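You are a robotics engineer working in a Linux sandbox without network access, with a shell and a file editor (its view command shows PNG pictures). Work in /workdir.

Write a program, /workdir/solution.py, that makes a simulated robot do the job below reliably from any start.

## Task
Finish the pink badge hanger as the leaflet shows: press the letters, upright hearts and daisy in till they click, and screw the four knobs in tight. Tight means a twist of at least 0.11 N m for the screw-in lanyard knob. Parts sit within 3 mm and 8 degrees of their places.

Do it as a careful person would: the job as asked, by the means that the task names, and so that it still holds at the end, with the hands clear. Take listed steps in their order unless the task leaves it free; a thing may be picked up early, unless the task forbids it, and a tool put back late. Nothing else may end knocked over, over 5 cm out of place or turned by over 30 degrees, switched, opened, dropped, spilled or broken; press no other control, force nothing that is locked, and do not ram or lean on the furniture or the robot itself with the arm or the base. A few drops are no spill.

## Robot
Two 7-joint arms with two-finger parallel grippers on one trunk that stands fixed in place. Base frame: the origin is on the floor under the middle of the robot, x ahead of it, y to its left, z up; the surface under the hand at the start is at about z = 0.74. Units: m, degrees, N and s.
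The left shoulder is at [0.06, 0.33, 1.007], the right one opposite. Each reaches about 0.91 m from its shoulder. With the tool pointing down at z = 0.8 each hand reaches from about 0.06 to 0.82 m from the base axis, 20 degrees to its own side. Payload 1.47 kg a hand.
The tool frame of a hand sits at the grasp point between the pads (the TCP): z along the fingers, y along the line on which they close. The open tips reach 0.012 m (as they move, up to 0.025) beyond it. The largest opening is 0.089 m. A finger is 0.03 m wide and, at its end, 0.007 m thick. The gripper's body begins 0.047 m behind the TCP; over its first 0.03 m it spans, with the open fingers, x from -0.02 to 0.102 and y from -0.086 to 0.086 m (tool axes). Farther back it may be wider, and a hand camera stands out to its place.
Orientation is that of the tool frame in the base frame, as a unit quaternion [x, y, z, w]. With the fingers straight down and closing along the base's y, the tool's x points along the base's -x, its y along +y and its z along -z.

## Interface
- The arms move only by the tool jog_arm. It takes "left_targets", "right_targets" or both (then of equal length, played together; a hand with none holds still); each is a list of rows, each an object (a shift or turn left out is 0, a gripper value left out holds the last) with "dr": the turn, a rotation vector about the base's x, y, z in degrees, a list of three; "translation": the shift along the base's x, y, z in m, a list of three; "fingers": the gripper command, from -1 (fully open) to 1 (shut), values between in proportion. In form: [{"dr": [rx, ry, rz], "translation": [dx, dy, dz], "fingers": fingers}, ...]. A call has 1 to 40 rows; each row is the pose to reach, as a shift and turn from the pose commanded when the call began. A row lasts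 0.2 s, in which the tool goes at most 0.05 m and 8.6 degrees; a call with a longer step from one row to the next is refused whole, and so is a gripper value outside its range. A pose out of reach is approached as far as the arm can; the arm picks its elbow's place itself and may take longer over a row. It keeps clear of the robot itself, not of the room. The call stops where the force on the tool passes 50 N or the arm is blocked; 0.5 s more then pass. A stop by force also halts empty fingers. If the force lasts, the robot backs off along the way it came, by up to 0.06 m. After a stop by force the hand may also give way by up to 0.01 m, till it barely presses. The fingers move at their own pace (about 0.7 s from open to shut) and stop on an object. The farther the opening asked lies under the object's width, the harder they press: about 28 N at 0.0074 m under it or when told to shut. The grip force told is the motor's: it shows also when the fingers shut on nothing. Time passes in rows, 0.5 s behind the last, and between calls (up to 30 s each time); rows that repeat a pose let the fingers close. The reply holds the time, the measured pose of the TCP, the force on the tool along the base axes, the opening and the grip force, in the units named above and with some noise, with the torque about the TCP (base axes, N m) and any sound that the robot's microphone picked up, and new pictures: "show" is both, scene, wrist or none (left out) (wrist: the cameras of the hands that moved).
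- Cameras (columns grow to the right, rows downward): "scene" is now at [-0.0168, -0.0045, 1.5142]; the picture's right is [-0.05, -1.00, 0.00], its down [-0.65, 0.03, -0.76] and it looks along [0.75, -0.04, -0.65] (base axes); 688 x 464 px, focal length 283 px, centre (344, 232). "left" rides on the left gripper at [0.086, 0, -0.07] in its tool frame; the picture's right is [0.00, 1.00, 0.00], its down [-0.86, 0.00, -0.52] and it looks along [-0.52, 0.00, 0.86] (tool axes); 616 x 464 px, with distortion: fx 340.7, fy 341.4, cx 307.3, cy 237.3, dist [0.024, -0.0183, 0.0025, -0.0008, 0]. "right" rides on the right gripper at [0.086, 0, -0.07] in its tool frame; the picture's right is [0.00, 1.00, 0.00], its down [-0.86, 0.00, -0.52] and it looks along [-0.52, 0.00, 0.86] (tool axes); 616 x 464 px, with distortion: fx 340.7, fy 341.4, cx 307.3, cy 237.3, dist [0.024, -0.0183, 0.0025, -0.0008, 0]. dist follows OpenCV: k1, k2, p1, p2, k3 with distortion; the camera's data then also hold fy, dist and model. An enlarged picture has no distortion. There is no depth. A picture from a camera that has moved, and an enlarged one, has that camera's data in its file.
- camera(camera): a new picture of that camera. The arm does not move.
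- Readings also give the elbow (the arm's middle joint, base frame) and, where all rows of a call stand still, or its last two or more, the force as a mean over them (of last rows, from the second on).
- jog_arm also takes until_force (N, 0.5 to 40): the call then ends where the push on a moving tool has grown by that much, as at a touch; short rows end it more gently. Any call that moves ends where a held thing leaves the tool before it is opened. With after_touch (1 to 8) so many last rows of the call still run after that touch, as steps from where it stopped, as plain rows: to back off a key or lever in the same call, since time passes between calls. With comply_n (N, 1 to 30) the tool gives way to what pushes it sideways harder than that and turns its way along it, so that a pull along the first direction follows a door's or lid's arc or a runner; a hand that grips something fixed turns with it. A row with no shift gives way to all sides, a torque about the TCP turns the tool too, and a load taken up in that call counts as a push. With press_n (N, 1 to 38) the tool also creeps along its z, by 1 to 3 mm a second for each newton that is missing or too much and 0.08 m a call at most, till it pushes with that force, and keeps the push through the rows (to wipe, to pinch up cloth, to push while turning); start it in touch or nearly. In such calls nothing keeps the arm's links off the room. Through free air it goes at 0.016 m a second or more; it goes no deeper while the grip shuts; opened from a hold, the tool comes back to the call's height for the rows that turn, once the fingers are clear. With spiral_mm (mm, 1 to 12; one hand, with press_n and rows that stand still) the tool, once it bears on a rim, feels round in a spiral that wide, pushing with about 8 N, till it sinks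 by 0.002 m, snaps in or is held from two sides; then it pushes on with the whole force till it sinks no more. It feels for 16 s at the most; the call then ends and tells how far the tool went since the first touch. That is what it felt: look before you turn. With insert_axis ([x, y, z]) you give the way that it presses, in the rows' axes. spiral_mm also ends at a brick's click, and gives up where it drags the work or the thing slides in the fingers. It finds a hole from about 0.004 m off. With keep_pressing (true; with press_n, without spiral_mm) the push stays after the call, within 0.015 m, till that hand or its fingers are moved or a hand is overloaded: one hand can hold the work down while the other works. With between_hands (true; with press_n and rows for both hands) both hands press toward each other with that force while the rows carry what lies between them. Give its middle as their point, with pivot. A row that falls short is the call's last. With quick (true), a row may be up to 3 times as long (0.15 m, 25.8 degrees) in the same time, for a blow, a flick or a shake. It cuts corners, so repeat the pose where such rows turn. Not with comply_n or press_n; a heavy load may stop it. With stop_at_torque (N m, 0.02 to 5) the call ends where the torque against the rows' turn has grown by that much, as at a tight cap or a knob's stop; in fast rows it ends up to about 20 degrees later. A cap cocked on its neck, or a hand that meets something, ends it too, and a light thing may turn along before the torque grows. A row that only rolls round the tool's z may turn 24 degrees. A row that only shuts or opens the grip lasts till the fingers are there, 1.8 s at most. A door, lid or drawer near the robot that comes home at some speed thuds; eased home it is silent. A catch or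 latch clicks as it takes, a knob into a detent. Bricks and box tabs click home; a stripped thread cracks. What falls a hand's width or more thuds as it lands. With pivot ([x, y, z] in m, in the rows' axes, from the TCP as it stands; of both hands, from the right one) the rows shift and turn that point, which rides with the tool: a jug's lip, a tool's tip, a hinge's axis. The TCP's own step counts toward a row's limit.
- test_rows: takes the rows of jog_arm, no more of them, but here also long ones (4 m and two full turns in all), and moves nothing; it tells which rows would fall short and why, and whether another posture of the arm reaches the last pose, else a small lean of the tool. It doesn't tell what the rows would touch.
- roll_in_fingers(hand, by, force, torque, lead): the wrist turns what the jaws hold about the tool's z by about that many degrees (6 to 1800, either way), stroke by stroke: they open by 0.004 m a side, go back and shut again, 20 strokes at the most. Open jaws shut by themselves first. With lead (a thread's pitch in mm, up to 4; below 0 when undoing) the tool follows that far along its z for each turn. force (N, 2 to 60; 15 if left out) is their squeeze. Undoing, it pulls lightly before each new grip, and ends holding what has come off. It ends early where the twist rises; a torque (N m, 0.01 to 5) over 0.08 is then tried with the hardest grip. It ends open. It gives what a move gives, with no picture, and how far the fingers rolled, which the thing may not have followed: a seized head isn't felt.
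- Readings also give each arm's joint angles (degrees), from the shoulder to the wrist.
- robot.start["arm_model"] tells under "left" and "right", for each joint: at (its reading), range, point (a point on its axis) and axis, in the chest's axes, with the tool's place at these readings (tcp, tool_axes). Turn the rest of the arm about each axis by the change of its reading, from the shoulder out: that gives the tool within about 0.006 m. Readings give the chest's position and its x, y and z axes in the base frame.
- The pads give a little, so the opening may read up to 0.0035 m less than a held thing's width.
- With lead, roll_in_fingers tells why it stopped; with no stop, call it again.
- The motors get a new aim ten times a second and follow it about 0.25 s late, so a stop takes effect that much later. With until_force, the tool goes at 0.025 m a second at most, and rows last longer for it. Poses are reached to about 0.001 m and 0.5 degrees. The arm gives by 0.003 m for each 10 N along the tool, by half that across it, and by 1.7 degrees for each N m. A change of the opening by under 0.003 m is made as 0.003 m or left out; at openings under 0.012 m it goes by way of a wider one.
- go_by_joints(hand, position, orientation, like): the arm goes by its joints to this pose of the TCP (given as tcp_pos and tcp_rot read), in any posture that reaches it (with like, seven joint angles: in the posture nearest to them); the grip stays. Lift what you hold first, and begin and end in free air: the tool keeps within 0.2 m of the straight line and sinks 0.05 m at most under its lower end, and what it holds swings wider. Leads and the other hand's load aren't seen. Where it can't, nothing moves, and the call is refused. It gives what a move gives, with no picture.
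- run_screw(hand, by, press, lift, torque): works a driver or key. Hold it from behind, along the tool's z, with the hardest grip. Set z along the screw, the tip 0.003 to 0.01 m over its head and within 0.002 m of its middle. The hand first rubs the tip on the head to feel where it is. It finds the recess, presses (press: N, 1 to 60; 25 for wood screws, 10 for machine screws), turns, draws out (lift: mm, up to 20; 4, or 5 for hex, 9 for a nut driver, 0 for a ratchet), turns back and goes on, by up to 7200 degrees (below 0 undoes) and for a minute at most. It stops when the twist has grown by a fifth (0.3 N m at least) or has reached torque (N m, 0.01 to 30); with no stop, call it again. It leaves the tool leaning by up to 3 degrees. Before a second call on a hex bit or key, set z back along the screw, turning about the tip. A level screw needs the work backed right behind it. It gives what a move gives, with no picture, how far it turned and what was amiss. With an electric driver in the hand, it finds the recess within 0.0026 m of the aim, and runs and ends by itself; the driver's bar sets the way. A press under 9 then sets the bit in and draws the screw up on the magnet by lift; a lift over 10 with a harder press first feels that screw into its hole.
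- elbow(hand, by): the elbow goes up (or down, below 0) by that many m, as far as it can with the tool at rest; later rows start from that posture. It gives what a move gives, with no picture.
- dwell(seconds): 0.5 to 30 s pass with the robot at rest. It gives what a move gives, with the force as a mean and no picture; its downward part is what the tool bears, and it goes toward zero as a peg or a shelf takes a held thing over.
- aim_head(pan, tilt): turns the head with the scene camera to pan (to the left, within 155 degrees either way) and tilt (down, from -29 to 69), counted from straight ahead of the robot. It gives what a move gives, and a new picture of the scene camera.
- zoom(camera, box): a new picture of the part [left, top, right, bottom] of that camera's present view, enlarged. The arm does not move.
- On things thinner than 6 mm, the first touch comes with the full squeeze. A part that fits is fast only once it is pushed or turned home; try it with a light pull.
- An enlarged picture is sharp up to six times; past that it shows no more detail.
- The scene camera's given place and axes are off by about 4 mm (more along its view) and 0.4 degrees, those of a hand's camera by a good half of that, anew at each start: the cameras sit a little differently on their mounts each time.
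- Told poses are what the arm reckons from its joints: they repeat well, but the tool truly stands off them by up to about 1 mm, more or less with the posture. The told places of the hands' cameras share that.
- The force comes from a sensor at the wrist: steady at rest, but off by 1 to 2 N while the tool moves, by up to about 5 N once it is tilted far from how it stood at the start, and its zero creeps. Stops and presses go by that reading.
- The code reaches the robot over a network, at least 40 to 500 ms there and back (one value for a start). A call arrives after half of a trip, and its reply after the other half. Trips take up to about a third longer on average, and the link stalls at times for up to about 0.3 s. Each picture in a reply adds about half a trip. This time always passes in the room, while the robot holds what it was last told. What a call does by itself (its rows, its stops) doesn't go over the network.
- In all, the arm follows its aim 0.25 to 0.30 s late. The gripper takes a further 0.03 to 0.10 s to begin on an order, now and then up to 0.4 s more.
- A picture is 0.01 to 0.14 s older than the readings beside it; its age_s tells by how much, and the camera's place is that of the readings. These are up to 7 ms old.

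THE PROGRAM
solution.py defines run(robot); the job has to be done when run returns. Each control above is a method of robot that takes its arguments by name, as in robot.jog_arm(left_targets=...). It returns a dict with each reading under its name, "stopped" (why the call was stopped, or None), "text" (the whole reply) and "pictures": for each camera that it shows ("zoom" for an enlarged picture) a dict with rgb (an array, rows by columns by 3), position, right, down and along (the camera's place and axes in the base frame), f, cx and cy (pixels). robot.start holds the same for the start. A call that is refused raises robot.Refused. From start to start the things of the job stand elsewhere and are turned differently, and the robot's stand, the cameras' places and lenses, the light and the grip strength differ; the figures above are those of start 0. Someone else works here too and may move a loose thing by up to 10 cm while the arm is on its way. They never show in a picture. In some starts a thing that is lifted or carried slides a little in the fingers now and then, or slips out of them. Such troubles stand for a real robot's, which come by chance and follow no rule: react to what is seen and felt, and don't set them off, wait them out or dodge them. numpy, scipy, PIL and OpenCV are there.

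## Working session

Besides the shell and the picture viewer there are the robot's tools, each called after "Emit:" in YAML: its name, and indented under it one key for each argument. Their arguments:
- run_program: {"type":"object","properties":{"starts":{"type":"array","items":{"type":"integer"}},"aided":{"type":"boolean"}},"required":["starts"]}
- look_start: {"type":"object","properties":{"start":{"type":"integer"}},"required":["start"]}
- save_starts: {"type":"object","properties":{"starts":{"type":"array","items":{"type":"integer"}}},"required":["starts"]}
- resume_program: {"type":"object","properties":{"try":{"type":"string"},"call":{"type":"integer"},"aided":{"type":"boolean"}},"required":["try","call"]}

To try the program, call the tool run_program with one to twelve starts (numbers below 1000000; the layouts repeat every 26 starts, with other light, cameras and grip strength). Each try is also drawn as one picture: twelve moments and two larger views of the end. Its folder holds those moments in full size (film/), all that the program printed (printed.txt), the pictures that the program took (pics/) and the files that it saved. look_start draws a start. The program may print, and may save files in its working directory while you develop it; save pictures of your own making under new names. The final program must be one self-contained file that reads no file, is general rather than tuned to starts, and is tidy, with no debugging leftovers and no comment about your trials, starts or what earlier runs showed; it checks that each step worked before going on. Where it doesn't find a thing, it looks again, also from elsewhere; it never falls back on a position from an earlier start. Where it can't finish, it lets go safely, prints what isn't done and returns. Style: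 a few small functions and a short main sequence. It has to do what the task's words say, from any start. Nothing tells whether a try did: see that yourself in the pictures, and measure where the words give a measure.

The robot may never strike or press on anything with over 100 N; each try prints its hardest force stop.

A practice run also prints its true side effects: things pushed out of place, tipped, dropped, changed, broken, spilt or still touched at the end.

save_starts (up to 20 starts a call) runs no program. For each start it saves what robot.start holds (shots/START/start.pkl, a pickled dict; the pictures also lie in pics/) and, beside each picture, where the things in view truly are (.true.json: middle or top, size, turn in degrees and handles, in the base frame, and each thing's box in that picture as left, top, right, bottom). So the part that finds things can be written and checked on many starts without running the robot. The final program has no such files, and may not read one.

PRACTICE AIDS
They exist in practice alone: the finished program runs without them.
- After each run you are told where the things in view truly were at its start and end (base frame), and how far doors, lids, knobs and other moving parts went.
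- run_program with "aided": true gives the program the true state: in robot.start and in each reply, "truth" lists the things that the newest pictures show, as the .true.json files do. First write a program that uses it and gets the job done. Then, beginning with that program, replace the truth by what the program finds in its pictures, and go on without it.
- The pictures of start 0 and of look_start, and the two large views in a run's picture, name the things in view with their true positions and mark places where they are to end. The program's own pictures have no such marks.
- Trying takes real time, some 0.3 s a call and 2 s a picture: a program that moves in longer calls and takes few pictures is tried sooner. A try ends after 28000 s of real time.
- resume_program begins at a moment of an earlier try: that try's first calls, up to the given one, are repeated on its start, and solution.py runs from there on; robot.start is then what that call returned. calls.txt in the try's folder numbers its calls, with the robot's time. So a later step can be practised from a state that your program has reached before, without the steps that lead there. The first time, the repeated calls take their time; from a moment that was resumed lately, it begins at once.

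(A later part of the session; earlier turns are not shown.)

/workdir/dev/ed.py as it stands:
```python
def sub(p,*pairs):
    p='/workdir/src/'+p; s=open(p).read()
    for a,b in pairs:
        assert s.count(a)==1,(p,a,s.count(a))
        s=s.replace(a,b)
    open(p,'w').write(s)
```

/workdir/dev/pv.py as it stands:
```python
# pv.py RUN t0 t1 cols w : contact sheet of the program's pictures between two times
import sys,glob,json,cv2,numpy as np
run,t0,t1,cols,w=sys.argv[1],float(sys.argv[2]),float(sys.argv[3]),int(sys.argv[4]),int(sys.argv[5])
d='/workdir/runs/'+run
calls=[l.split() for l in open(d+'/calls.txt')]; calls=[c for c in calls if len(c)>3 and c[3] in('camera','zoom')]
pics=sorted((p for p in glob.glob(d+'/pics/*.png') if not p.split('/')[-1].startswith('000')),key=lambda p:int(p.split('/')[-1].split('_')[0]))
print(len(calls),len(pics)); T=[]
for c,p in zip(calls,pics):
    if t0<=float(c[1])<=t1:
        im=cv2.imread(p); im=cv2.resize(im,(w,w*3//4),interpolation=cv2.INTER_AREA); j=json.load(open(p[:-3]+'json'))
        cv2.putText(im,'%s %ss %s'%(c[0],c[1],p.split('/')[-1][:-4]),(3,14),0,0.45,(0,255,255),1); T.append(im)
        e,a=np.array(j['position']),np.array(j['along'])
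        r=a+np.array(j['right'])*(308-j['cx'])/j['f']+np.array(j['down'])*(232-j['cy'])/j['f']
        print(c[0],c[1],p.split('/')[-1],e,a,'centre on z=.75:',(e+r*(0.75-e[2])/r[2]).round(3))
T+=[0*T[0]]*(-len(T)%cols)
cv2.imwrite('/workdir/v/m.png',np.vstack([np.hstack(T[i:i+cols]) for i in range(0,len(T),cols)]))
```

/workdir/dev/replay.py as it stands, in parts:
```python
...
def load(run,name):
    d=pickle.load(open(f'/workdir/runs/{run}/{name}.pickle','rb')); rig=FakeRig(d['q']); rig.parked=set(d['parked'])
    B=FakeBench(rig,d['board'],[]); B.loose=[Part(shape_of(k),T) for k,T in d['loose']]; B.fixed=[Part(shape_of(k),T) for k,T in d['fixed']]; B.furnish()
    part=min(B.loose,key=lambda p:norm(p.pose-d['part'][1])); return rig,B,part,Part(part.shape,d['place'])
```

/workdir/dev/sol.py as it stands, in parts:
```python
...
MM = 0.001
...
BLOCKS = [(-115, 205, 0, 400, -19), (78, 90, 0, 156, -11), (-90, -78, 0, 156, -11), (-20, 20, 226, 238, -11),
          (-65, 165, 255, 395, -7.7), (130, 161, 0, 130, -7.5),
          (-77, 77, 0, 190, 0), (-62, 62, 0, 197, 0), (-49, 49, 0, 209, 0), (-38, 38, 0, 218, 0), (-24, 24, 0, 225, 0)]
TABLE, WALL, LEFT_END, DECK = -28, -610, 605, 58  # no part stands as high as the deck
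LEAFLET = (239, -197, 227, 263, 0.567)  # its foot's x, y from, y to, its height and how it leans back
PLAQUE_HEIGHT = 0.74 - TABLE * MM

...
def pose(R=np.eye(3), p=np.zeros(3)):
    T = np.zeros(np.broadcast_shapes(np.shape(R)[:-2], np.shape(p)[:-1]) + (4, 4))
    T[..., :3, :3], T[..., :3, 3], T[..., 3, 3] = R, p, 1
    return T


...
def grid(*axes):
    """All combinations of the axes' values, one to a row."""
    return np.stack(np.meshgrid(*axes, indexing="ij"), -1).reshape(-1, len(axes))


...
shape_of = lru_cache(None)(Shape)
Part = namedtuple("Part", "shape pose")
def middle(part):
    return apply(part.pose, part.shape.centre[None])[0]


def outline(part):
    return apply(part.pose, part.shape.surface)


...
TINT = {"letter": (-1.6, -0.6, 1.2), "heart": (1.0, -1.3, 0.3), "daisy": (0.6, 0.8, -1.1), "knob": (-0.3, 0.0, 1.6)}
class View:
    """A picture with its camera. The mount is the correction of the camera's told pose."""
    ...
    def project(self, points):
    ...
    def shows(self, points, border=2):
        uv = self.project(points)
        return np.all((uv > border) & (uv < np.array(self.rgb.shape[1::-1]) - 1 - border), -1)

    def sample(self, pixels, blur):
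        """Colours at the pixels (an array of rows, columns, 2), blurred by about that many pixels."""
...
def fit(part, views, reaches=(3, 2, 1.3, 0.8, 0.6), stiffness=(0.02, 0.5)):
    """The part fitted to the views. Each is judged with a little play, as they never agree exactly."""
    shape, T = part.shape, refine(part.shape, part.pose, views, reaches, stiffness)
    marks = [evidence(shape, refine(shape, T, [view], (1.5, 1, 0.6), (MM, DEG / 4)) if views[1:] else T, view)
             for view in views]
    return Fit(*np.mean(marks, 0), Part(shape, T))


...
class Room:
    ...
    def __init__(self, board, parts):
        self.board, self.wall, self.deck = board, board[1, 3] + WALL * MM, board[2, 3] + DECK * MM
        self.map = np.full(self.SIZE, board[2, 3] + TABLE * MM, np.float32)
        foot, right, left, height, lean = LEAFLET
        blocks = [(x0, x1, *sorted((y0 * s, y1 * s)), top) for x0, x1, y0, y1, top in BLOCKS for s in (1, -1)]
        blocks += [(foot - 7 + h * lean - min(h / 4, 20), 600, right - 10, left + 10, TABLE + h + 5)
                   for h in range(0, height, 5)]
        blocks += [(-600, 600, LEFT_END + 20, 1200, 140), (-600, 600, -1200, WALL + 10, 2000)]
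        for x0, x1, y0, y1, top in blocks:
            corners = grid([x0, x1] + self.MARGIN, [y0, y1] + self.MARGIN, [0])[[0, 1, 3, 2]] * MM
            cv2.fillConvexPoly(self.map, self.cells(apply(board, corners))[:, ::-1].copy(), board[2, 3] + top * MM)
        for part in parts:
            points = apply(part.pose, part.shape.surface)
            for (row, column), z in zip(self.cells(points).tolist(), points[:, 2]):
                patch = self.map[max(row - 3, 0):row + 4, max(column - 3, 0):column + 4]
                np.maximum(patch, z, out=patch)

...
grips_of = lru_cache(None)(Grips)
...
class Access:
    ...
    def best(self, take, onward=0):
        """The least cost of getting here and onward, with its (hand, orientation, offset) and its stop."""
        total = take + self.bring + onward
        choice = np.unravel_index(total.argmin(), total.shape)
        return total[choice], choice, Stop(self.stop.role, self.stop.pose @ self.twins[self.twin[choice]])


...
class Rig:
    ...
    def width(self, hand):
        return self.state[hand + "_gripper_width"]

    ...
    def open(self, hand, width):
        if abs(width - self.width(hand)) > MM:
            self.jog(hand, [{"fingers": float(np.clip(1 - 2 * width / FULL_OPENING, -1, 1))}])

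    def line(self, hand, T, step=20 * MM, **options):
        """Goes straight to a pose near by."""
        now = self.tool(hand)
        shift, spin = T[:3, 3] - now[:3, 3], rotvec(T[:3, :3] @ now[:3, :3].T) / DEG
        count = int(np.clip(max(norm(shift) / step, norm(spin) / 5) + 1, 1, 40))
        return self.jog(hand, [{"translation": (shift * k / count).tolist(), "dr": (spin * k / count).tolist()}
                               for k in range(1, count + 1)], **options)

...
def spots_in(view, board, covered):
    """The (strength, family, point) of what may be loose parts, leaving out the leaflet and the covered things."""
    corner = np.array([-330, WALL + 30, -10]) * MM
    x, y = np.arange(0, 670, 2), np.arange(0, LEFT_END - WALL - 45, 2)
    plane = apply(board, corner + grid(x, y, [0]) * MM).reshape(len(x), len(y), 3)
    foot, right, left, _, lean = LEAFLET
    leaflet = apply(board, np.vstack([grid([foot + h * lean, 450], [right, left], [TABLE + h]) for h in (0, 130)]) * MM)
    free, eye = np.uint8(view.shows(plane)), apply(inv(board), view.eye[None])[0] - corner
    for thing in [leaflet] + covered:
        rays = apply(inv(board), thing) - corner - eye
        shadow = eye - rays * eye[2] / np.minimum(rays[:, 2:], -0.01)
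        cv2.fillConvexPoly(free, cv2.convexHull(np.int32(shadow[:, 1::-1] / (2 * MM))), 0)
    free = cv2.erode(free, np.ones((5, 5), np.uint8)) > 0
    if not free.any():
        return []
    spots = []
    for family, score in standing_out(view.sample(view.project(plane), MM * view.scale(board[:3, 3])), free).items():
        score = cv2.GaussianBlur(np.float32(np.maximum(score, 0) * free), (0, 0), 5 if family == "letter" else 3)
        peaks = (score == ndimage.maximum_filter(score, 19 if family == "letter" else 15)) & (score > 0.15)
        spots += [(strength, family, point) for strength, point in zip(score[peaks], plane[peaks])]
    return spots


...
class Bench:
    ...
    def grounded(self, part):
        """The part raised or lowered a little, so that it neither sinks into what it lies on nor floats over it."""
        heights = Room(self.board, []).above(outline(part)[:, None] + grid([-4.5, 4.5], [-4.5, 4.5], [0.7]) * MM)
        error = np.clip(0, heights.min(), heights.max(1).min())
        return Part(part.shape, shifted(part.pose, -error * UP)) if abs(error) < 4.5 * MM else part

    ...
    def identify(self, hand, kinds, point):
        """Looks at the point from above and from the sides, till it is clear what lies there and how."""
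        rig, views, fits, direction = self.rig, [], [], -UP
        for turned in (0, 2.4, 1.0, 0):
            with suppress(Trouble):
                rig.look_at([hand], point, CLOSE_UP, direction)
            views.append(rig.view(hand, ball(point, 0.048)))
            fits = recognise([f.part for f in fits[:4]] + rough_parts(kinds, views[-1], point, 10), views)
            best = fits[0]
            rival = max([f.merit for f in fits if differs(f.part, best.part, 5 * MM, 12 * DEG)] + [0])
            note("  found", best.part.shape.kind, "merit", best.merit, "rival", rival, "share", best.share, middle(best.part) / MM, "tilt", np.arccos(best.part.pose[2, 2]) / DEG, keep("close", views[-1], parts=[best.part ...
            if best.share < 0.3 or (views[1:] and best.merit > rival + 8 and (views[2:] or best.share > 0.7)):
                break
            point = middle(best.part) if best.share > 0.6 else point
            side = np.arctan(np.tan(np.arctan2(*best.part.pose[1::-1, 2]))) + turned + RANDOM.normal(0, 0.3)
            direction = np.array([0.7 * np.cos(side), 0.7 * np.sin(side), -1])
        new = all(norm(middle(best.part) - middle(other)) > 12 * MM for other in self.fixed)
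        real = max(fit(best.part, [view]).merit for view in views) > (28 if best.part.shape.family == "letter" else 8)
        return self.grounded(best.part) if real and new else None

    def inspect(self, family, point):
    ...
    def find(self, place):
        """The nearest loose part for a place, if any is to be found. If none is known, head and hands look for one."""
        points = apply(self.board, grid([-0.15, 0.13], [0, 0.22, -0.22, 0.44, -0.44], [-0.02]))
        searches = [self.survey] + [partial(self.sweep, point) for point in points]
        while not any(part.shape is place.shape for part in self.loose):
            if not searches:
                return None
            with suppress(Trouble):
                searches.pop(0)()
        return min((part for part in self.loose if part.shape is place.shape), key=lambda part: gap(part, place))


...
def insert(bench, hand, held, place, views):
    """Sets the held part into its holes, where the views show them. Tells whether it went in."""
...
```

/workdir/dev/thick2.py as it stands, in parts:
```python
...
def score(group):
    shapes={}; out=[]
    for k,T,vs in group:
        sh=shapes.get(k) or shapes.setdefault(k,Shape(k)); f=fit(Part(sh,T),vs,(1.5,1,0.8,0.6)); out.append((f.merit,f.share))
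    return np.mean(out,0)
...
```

View /workdir/v/m.png

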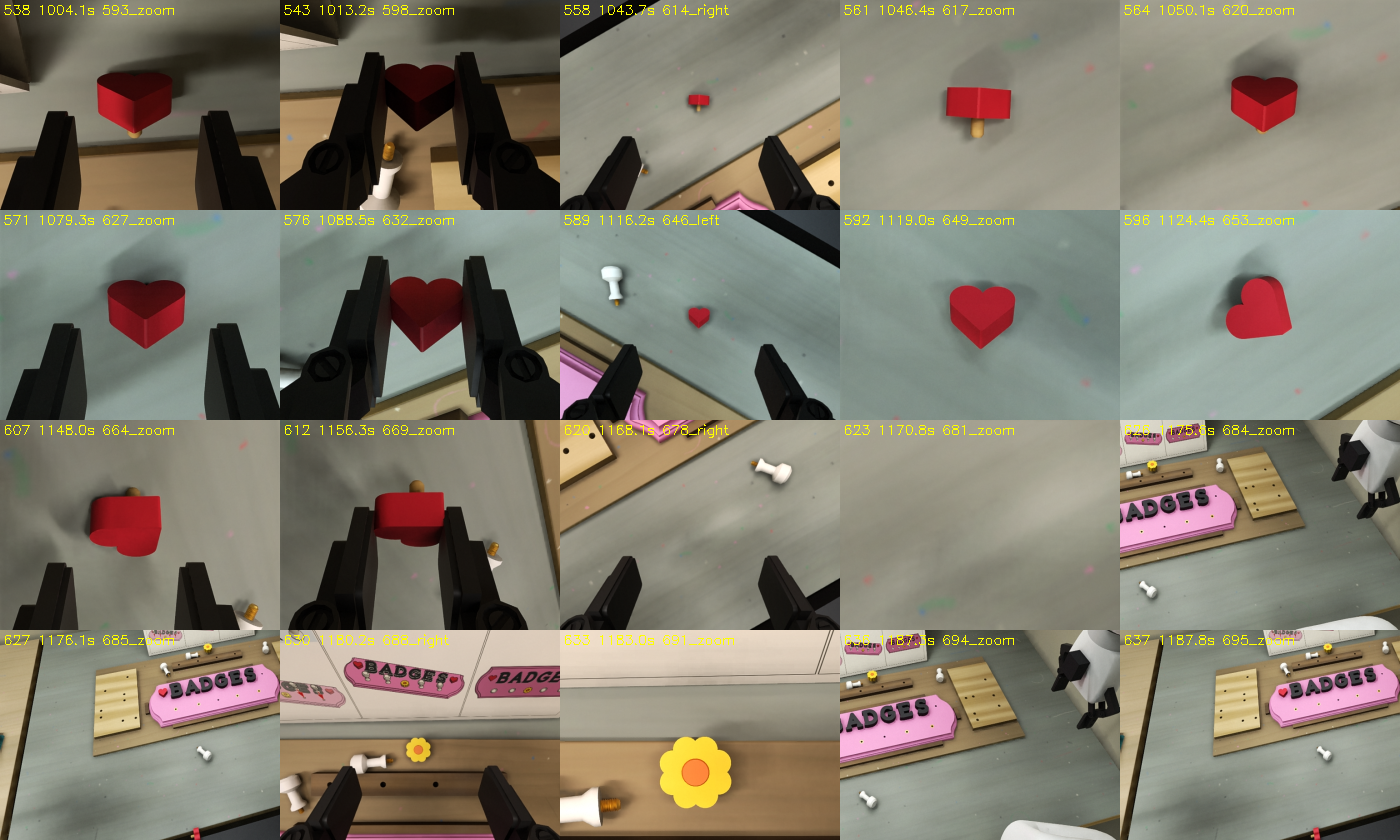

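```bash
cd /workdir && python dev/pv.py 019_start132 1190 1620 10 140 | awk '{print $1,$2,$3,$(NF-3),$(NF-2),$(NF-1)}' | tr '\n' ';' | cut -c1-4000; cp v/m.png v/m2.png; python - <<'EOF'
import cv2,numpy as np
d='/workdir/runs/019_start132/pics/'
cv2.imwrite('/workdir/v/m3.png',np.hstack([cv2.resize(cv2.imread(d+n),(560,420)) for n in('664_zoom.png','669_zoom.png')]))
EOF
```

```text
awk: cmd. line:1: (FILENAME=- FNR=1) fatal: attempt to access field -1
Exception ignored on flushing sys.stdout:
BrokenPipeError: [Errno 32] Broken pipe
```

View /workdir/v/m2.png

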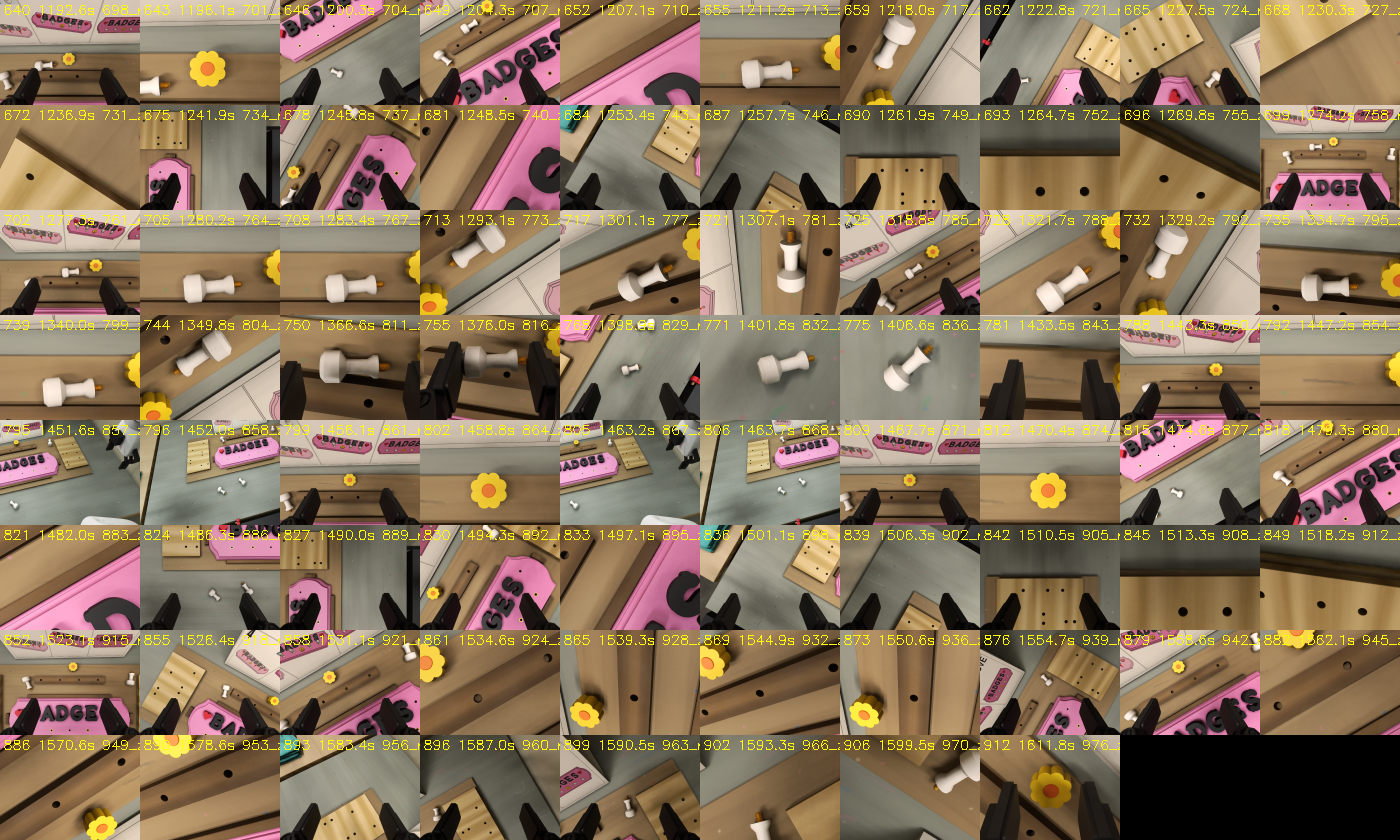

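View /workdir/v/m3.png

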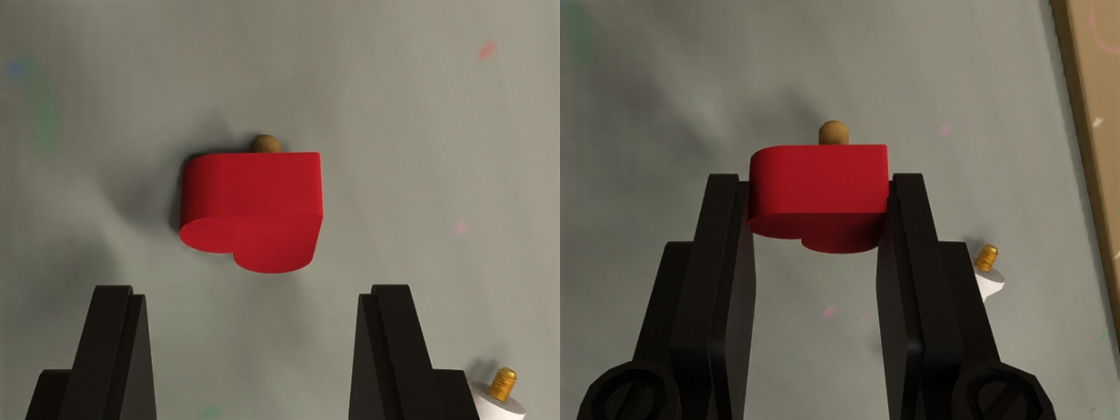

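```bash
cd /workdir && cat > dev/drops.py <<'EOF'
import re,glob,numpy as np
np.set_printoptions(precision=0,suppress=True)
for f in sorted(glob.glob('../runs/01[5-8]_*/log.txt')):
    L=open(f).read().split('\n'); T={}
    for l in open(f.replace('log','trace')):
        if l[0]=='#': T[int(l.split()[0][1:])]=l
    for i,l in enumerate(L):
        if 'TROUBLE' in l and ('left the tool' in l or "isn't in the fingers" in l):
            n=int(l.split()[0][1:]); mv=[x for x in L[:i] if 'MOVE' in x][-1]; kind=mv.split()[3]
            p=np.array(re.search(r' p \[(.*?)\]',T[n])[1].split(),float)
            fd=[x for x in L[i:i+40] if 'found '+kind+' ' in x and float(x.split('share')[1].split()[0])>0.55]
            q=np.array(re.search(r'share \S+ \[(.*?)\]',fd[0])[1].split(),float) if fd else p*np.nan
            shut=[x for x in L[:i] if ' shut ' in x][-1]; dt=int(l.split()[1][:-2])-int(shut.split()[1][:-2])
            print(f[8:20],kind,'w',mv.split()[-1],T[n].split()[1],'dt',dt,'tcp',p,'found',q,'dist',np.hypot(*(q-p)[:2]).round())
EOF
cd dev && python drops.py; python - <<'EOF'
import cv2,json,numpy as np
d='/workdir/runs/019_start132/pics/'
import glob
ims=[cv2.imread(glob.glob(d+n+'_*.png')[0]) for n in('721','829')]
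for n in('721','829','734'): print(open(glob.glob(d+n+'_*.json')[0]).read()[:200])
cv2.imwrite('/workdir/v/m.png',np.hstack(ims))
EOF
```

```text
015_start46/ heart w 26.02 jog_arm dt 4 tcp [332.  -3. 866.] found [378. -16. 743.] dist 47.0
015_start49/ knob w 52.50 go_by_joints dt 7 tcp [352.  -0. 878.] found [ 245. -145.  762.] dist 180.0
015_start49/ knob w 25.00 go_by_joints dt 6 tcp [ 460. -131.  872.] found [ 385. -166.  750.] dist 83.0
015_start58/ knob w 52.50 jog_arm dt 11 tcp [341.   9. 811.] found [280. -32. 750.] dist 73.0
015_start58/ knob w 25.00 go_by_joints dt 9 tcp [ 409. -149.  877.] found [ 348. -201.  751.] dist 80.0
015_start64/ heart w 26.02 jog_arm dt 4 tcp [755.  39. 876.] found [732.  34. 756.] dist 23.0
016_start63/ heart w 26.02 jog_arm dt 2 tcp [363. 139. 801.] found [328.  89. 746.] dist 61.0
017_start81/ knob w 52.50 go_by_joints dt 6 tcp [616.  24. 878.] found [706.  91. 760.] dist 113.0
017_start89/ daisy w 30.25 jog_arm dt 4 tcp [461. 246. 876.] found [459. 244. 767.] dist 3.0
017_start97/ heart w 26.02 jog_arm dt 7 tcp [353. -14. 902.] found [457. -32. 756.] dist 105.0
017_start97/ daisy w 30.25 go_by_joints dt 8 tcp [693. 150. 868.] found [702. 153. 762.] dist 10.0
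018_start109 knob w 25.00 jog_arm dt 4 tcp [ 659. -258.  878.] found [ 612. -262.  761.] dist 47.0
018_start110 knob w 25.00 jog_arm dt 4 tcp [ 738. -315.  871.] found [ 773. -311.  752.] dist 36.0
018_start110 knob w 52.50 go_by_joints dt 7 tcp [680.  -1. 886.] found [660. -95. 761.] dist 96.0
018_start122 heart w 26.02 go_by_joints dt 7 tcp [ 748. -379.  870.] found [ 774. -423.  749.] dist 51.0
{"position": [0.4069, 0.0946, 1.0499], "right": [0.8681, 0.4965, -0.0004], "down": [0.4965, -0.8681, 0.0056], "along": [0.0025, -0.0051, -1.0], "f": 340.7, "cx": 307.3, "cy": 237.3, "fy": 341.4, "dist
{"position": [0.3457, 0.0763, 0.9637], "right": [-0.8657, -0.5006, -0.0004], "down": [-0.5006, 0.8657, 0.0012], "along": [-0.0002, 0.0013, -1.0], "f": 340.7, "cx": 307.3, "cy": 237.3, "fy": 341.4, "di
{"position": [0.4066, -0.3467, 1.0498], "right": [-1.0, -0.0038, -0.0019], "down": [-0.0038, 1.0, 0.0007], "along": [0.0019, 0.0007, -1.0], "f": 340.7, "cx": 307.3, "cy": 237.3, "fy": 341.4, "dist": [
```

View /workdir/v/m.png

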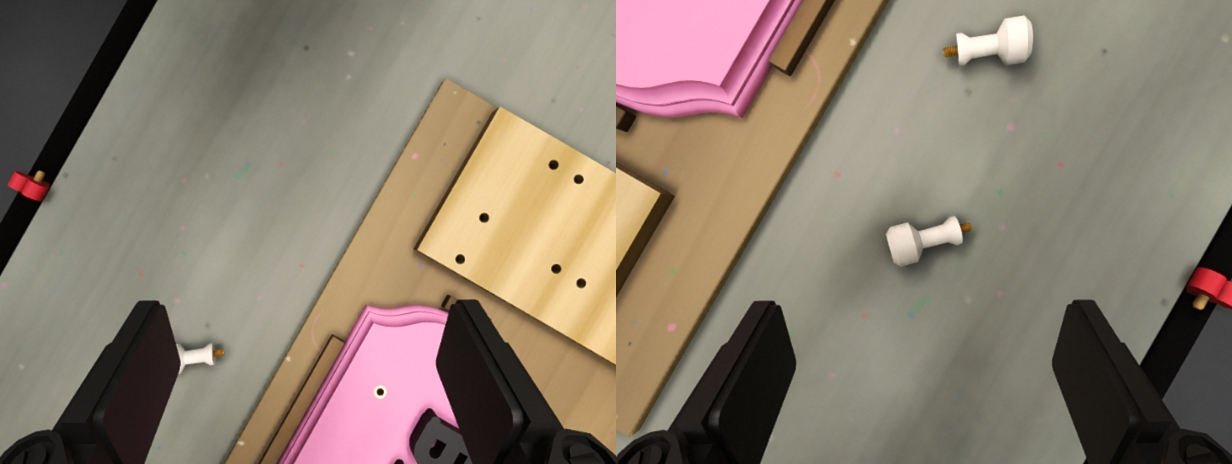

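```bash
cd /workdir; cd dev && python - <<'EOF'
import sol,json,cv2,numpy as np
from sol import *
T=[]
for s in (130,132,133,137,139,141):
    d='/workdir/runs/019_start%d/pics/000_scene'%s
    j=json.load(open(d+'.json')); j['rgb']=cv2.imread(d+'.png'); v=View(j)
    x=np.arange(1.0,-0.1,-0.004); y=np.arange(0.9,-0.95,-0.004)
    P=grid(x,y,[0.74]).reshape(len(x),len(y),3)
    im=np.uint8(v.sample(v.project(P),0.3)*v.shows(P)[...,None])
    for xx in (0.1,0.2,0.3): cv2.line(im,(0,int((1-xx)/.004)),(12,int((1-xx)/.004)),(0,255,255)); cv2.line(im,(220,int((1-xx)/.004)),(230,int((1-xx)/.004)),(0,255,255))
    cv2.putText(im,str(s),(3,14),0,0.5,(0,255,255)); T.append(im)
    print(s,j['position'],j['along'],j['f'])
cv2.imwrite('/workdir/v/m.png',np.vstack([np.hstack(T[:3]),np.hstack(T[3:])]))
EOF
```

```text
130 [-0.0249, -0.0009, 1.5003] [0.634, -0.0076, -0.7733] 264.7
132 [-0.0297, -0.018, 1.4967] [0.5787, -0.1442, -0.8027] 340.2
133 [-0.0251, -0.0071, 1.5005] [0.633, -0.0585, -0.7719] 337.0
137 [-0.0326, -0.0258, 1.496] [0.5527, -0.205, -0.8078] 301.9
139 [-0.03, -0.0208, 1.4972] [0.5783, -0.1669, -0.7985] 331.6
141 [-0.0243, -0.0062, 1.5014] [0.6422, -0.0515, -0.7648] 272.7
```

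View /workdir/v/m.png

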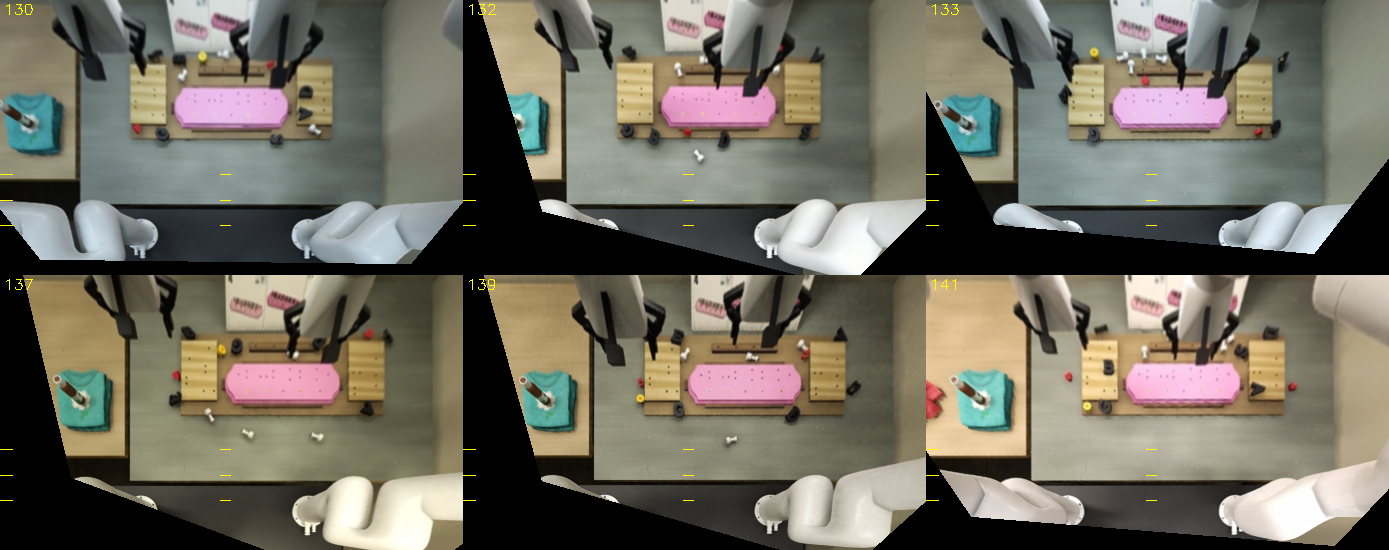

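```bash
cd /workdir && cat runs/01[5-8]_*/log.txt | grep "MOVE heart" | awk '{print $NF}' | sort | uniq -c; cat runs/01[5-8]_*/log.txt | grep "MOVE" | awk '{print $4}' | sort | uniq -c | tr '\n' ' '; cd dev && python - <<'EOF'
from sol import *
import glob,pickle,re
g=grips_of(shape_of('heart'))
for w in np.unique(np.round(g.width[:,0]*1000,2)):
    i=np.flatnonzero(np.round(g.width[:,0]*1000,2)==w)
    ys=np.unique(np.round(np.degrees(np.arctan2(g.pose[i,0,1,1],g.pose[i,0,0,1])),1))
    print(w,ys,'min cost',g.cost[i].min().round(2))
out={'heart':[],'daisy':[]}
for f in sorted(glob.glob('../runs/01[6-8]_*/log.txt')):
    for l in open(f):
        m=re.search(r'found (heart|daisy) merit (\S+) rival \S+ share (\S+) .* (k\d+)',l)
        if m:
            d=pickle.load(open(f[:-7]+m[4]+'_close.pkl','rb')); v=View.__new__(View); v.__dict__.update(d); v.cache={}
            v.rgb=cv2.imdecode(d['jpg'],1)[:,:,::-1].copy(); p=Part(shape_of(m[1]),d['parts'][0][1])
            pts=(outline(p)+middle(p))/2
            t=np.median(np.log(v.sample(v.project(pts[None]),1)+10)@TINT[m[1]])
            out[m[1]].append((float(t),float(m[2]),float(m[3]),f[8:20],m[4]))
for k,v in out.items():
    good=np.array([x[0] for x in v if x[2]>0.65]); print(k,len(good),np.percentile(good,[0,1,5,50,100]))
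    print('  low share:',sorted((round(x[0],2),round(x[1]),x[2]) for x in v if x[2]<=0.65 and x[1]>0))
EOF
```

```text
      5 22.00
      6 22.30
    199 26.02
     15 26.20
      3 26.95
      3 27.46
      2 28.55
      6 29.32
     22 29.60
    103 A      51 B      49 D      54 E      51 G      53 S      53 daisy     261 heart     258 knob 22.0 [90.] min cost 2.18
26.02 [-135.  -45.   45.  135.] min cost 1.96
26.2 [ -0. 180.] min cost 1.84
26.95 [-146.2  -33.8   33.8  146.2] min cost 2.88
27.18 [-168.7  -11.3   11.3  168.7] min cost 3.17
27.46 [-157.5  -22.5   22.5  157.5] min cost 2.38
28.55 [-112.5  -67.5   67.5  112.5] min cost 3.08
29.32 [-101.2  -78.7   78.7  101.2] min cost 2.38
29.6 [-90.  90.] min cost 2.38
heart 267 [0.98 1.01 1.13 1.45 1.77]
  low share: [(1.0, 26, 0.48), (1.13, 50, 0.6), (1.21, 28, 0.49), (1.25, 44, 0.63), (1.31, 39, 0.65), (1.32, 43, 0.62), (1.36, 5, 0.35), (1.38, 51, 0.63), (1.39, 30, 0.61), (1.4, 26, 0.61), (1.41, 15, 0.38), (1.41, 35, 0.65), (1.42, 46, 0.58), (1.43, 32, 0.61), (1.52, 39, 0.63), (1.58, 21, 0.58), (1.59, 29, 0.61), (1.63, 34, 0.63), (1.64, 33, 0.6), (1.72, 25, 0.64)]
daisy 84 [2.02 2.23 2.37 3.04 3.87]
  low share: [(2.63, 22, 0.59), (2.84, 38, 0.65), (3.78, 58, 0.63)]
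```

```bash
cd /workdir/dev && cp sol.py /tmp/sol_old.py && python - <<'EOF'
from ed import sub
sub('1_head.py',
('''TABLE, WALL, LEFT_END, DECK = -28, -610, 605, 58  # no part stands as high as the deck
''','''TABLE, WALL, LEFT_END, DECK = -28, -610, 605, 58  # no part stands as high as the deck
FRONT, STAND = -380, -37  # the table's front edge, and the top of the robot's stand that adjoins it
'''))
sub('5_arm.py',
('''        blocks = [(x0, x1, *sorted((y0 * s, y1 * s)), top) for x0, x1, y0, y1, top in BLOCKS for s in (1, -1)]
''','''        blocks = [(-600, FRONT - 3, WALL, LEFT_END, STAND)]
        blocks += [(x0, x1, *sorted((y0 * s, y1 * s)), top) for x0, x1, y0, y1, top in BLOCKS for s in (1, -1)]
'''))
sub('9_survey.py',
('''    corner = np.array([-330, WALL + 30, -10]) * MM
    x, y = np.arange(0, 670, 2), np.arange(0, LEFT_END - WALL - 45, 2)
''','''    corner = np.array([FRONT - 90, WALL + 30, -10]) * MM
    x, y = np.arange(0, 810, 2), np.arange(0, LEFT_END - WALL - 45, 2)
'''),
('''        spots += [(strength, family, point) for strength, point in zip(score[peaks], plane[peaks])]
    return spots''','''        peaks[x < 120] &= family != "letter"  # the stand is as dark as they are
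        spots += [(strength, family, point) for strength, point in zip(score[peaks], plane[peaks])]
    return spots


def is_there(part, views):
    """Whether a fit is a real part rather than a chance pattern of edges."""
    inner = views[0].sample(views[0].project((outline(part) + middle(part))[None] / 2), 1)
    if part.shape.kind == "heart" and np.median(np.log(inner + 10) @ TINT["heart"]) < 0.7:
        return False
    return max(fit(part, [view]).merit for view in views) > (28 if part.shape.family == "letter" else 8)'''))
sub('9a_job.py',
('''        real = max(fit(best.part, [view]).merit for view in views) > (28 if best.part.shape.family == "letter" else 8)
        return self.grounded(best.part) if real and new else None
''','''        return self.grounded(best.part) if new and is_there(best.part, views) else None
'''),
('grid([-0.15, 0.13], [0, 0.22, -0.22, 0.44, -0.44], [-0.02])','grid([-0.15, 0.13, -0.33], [0, 0.22, -0.22, 0.44, -0.44], [-0.02])'))
EOF
cd .. && ./build.sh && cd dev && python - <<'EOF'
import sys; sys.path.insert(0,'/tmp')
import sol,sol_old,glob,pickle,cv2,json,numpy as np
from sol import *
for run in sorted(glob.glob('../runs/01[78]_*')):
    P=pickle.load(open(sorted(glob.glob(run+'/plan*.pickle'))[0],'rb')); board=P['board']; row=[]
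    real=[(shape_of(k).family,middle(Part(shape_of(k),T))) for k,T in P['loose']]
    for m in (sol_old,sol):
        sp=[]
        for f,side in zip(sorted(glob.glob(run+'/k*_head.pkl'))[:2],(-1,1)):
            d=pickle.load(open(f,'rb')); v=View.__new__(View); v.__dict__.update(d); v.cache={}; v.rgb=cv2.imdecode(d['jpg'],1)[:,:,::-1].copy()
            sp+=[s for s in m.spots_in(v,board,[]) if (s[2][1]-board[1,3])*side>-0.01]
        r=''
        for fam in TINT:
            S=sorted([s for s in sp if s[1]==fam],key=lambda s:-s[0])
            ranks=[next((i for i,s in enumerate(S) if norm((s[2]-p)[:2])<0.03),99) for f,p in real if f==fam]
            r+='%s %d/%d '%(fam[0],max(ranks+[-1])+1,len(ranks))
        row.append(r)
    print(run[8:],' | '.join(row),[(s[1],round(float(s[0]),2),(s[2][:2]*100).round().tolist()) for s in sp if s[2][0]<0.227])
EOF
```

```text
017_start100 l 0/0 h 0/0 d 0/0 k 4/3  | l 0/0 h 0/0 d 0/0 k 4/3  []
017_start101 l 100/5 h 2/2 d 1/1 k 4/4  | l 100/5 h 2/2 d 1/1 k 6/4  [('heart', 0.16, [17.0, -58.0]), ('daisy', 0.25, [17.0, -60.0]), ('daisy', 0.24, [17.0, -69.0]), ('knob', 0.56, [13.0, -65.0]), ('knob', 0.6, [17.0, -47.0]), ('heart', 0.16, [17.0, -14.0]), ('heart', 0.17, [17.0, -10.0]), ('heart', 0.17, [17.0, -7.0]), ('heart', 0.15, [17.0, -20.0]), ('heart', 0.15, [17.0, -17.0]), ('heart', 0.17, [17.0, -3.0]), ('daisy', 0.21, [17.0, -23.0]), ('daisy', 0.25, [17.0, -16.0]), ('daisy', 0.27, [17.0, -9.0]), ('daisy', 0.27, [17.0, -6.0]), ('daisy', 0.28, [17.0, -3.0]), ('daisy', 0.27, [17.0, 0.0])]
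017_start79 l 0/0 h 0/0 d 1/1 k 5/4  | l 0/0 h 0/0 d 1/1 k 5/4  []
017_start80 l 0/0 h 0/0 d 1/1 k 6/4  | l 0/0 h 0/0 d 1/1 k 6/4  []
017_start81 l 0/0 h 0/0 d 0/0 k 6/4  | l 0/0 h 0/0 d 0/0 k 8/4  [('daisy', 0.22, [17.0, -56.0]), ('knob', 0.86, [20.0, -43.0]), ('knob', 0.94, [20.0, -39.0]), ('daisy', 0.2, [17.0, -8.0]), ('daisy', 0.18, [17.0, -3.0])]
017_start83 l 4/1 h 2/2 d 1/1 k 6/4  | l 4/1 h 2/2 d 1/1 k 6/4  []
017_start87 l 0/0 h 0/0 d 0/0 k 3/3  | l 0/0 h 0/0 d 0/0 k 3/3  [('daisy', 0.2, [15.0, -67.0]), ('daisy', 0.2, [15.0, -57.0]), ('knob', 0.65, [11.0, -63.0]), ('knob', 0.83, [16.0, -43.0]), ('heart', 0.16, [15.0, -18.0]), ('heart', 0.17, [15.0, -4.0]), ('heart', 0.17, [15.0, 0.0]), ('daisy', 0.15, [15.0, -24.0]), ('daisy', 0.17, [15.0, -21.0]), ('daisy', 0.2, [15.0, -17.0]), ('daisy', 0.21, [15.0, -10.0]), ('daisy', 0.2, [15.0, -6.0]), ('daisy', 0.21, [15.0, -3.0]), ('daisy', 0.21, [15.0, -1.0]), ('daisy', 0.22, [15.0, 2.0]), ('daisy', 0.22, [15.0, 4.0])]
017_start88 l 0/0 h 0/0 d 1/1 k 5/4  | l 0/0 h 0/0 d 1/1 k 5/4  [('daisy', 0.21, [18.0, -68.0]), ('daisy', 0.2, [17.0, -23.0]), ('daisy', 0.2, [17.0, -19.0])]
017_start89 l 0/0 h 0/0 d 1/1 k 4/4  | l 0/0 h 0/0 d 1/1 k 4/4  []
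017_start92 l 0/0 h 1/1 d 1/1 k 6/4  | l 0/0 h 1/1 d 1/1 k 6/4  []
017_start97 l 0/0 h 100/2 d 1/1 k 100/4  | l 0/0 h 100/2 d 1/1 k 100/4  []
017_start98 l 0/0 h 0/0 d 0/0 k 5/3  | l 0/0 h 0/0 d 0/0 k 5/3  [('daisy', 0.21, [17.0, -68.0]), ('daisy', 0.22, [17.0, -60.0]), ('knob', 0.2, [17.0, -54.0]), ('daisy', 0.18, [17.0, -22.0]), ('daisy', 0.22, [17.0, -17.0]), ('daisy', 0.21, [17.0, -13.0]), ('daisy', 0.22, [17.0, -10.0]), ('daisy', 0.18, [17.0, -6.0])]
018_start104 l 0/0 h 0/0 d 1/1 k 5/4  | l 0/0 h 0/0 d 1/1 k 5/4  []
018_start107 l 0/0 h 0/0 d 0/0 k 5/3  | l 0/0 h 0/0 d 0/0 k 5/3  [('daisy', 0.19, [17.0, -56.0]), ('knob', 0.43, [18.0, -48.0]), ('knob', 0.44, [19.0, -44.0]), ('knob', 0.45, [20.0, -40.0]), ('daisy', 0.2, [17.0, -8.0]), ('daisy', 0.18, [17.0, -4.0])]
018_start109 l 0/0 h 0/0 d 1/1 k 5/4  | l 0/0 h 0/0 d 1/1 k 5/4  []
018_start110 l 0/0 h 0/0 d 0/0 k 4/3  | l 0/0 h 0/0 d 0/0 k 4/3  []
018_start111 l 0/0 h 0/0 d 0/0 k 3/2  | l 0/0 h 0/0 d 0/0 k 3/2  [('heart', 0.15, [17.0, -59.0]), ('daisy', 0.23, [17.0, -68.0]), ('daisy', 0.24, [17.0, -59.0]), ('knob', 0.36, [17.0, -55.0]), ('daisy', 0.23, [17.0, -22.0]), ('daisy', 0.24, [17.0, -18.0]), ('daisy', 0.25, [17.0, -14.0]), ('daisy', 0.26, [17.0, -10.0]), ('daisy', 0.24, [17.0, -5.0])]
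018_start112 l 0/0 h 0/0 d 0/0 k 4/4  | l 0/0 h 0/0 d 0/0 k 4/4  []
018_start119 l 0/0 h 100/1 d 100/1 k 5/3  | l 0/0 h 100/1 d 100/1 k 5/3  [('daisy', 0.22, [17.0, -63.0]), ('daisy', 0.21, [17.0, -60.0]), ('daisy', 0.21, [17.0, -57.0]), ('knob', 0.15, [18.0, -48.0]), ('daisy', 0.23, [17.0, -17.0]), ('daisy', 0.21, [17.0, -15.0]), ('daisy', 0.22, [17.0, -12.0]), ('daisy', 0.22, [17.0, -9.0])]
018_start120 l 0/0 h 0/0 d 0/0 k 2/2  | l 0/0 h 0/0 d 0/0 k 2/2  []
018_start121 l 0/0 h 0/0 d 0/0 k 4/4  | l 0/0 h 0/0 d 0/0 k 4/4  []
018_start122 l 0/0 h 0/0 d 0/0 k 6/4  | l 0/0 h 0/0 d 0/0 k 6/4  []
018_start127 l 0/0 h 1/1 d 1/1 k 4/4  | l 0/0 h 2/1 d 1/1 k 5/4  [('daisy', 0.2, [17.0, -70.0]), ('daisy', 0.21, [17.0, -59.0]), ('knob', 0.53, [12.0, -66.0]), ('knob', 0.76, [19.0, -38.0]), ('heart', 0.16, [17.0, -7.0]), ('heart', 0.16, [17.0, -2.0]), ('heart', 0.15, [17.0, 5.0]), ('daisy', 0.18, [17.0, -19.0]), ('daisy', 0.22, [17.0, -9.0]), ('daisy', 0.23, [17.0, -4.0]), ('daisy', 0.22, [17.0, -0.0]), ('daisy', 0.24, [17.0, 4.0])]
018_start128 l 0/0 h 0/0 d 0/0 k 5/4  | l 0/0 h 0/0 d 0/0 k 5/4  []
```

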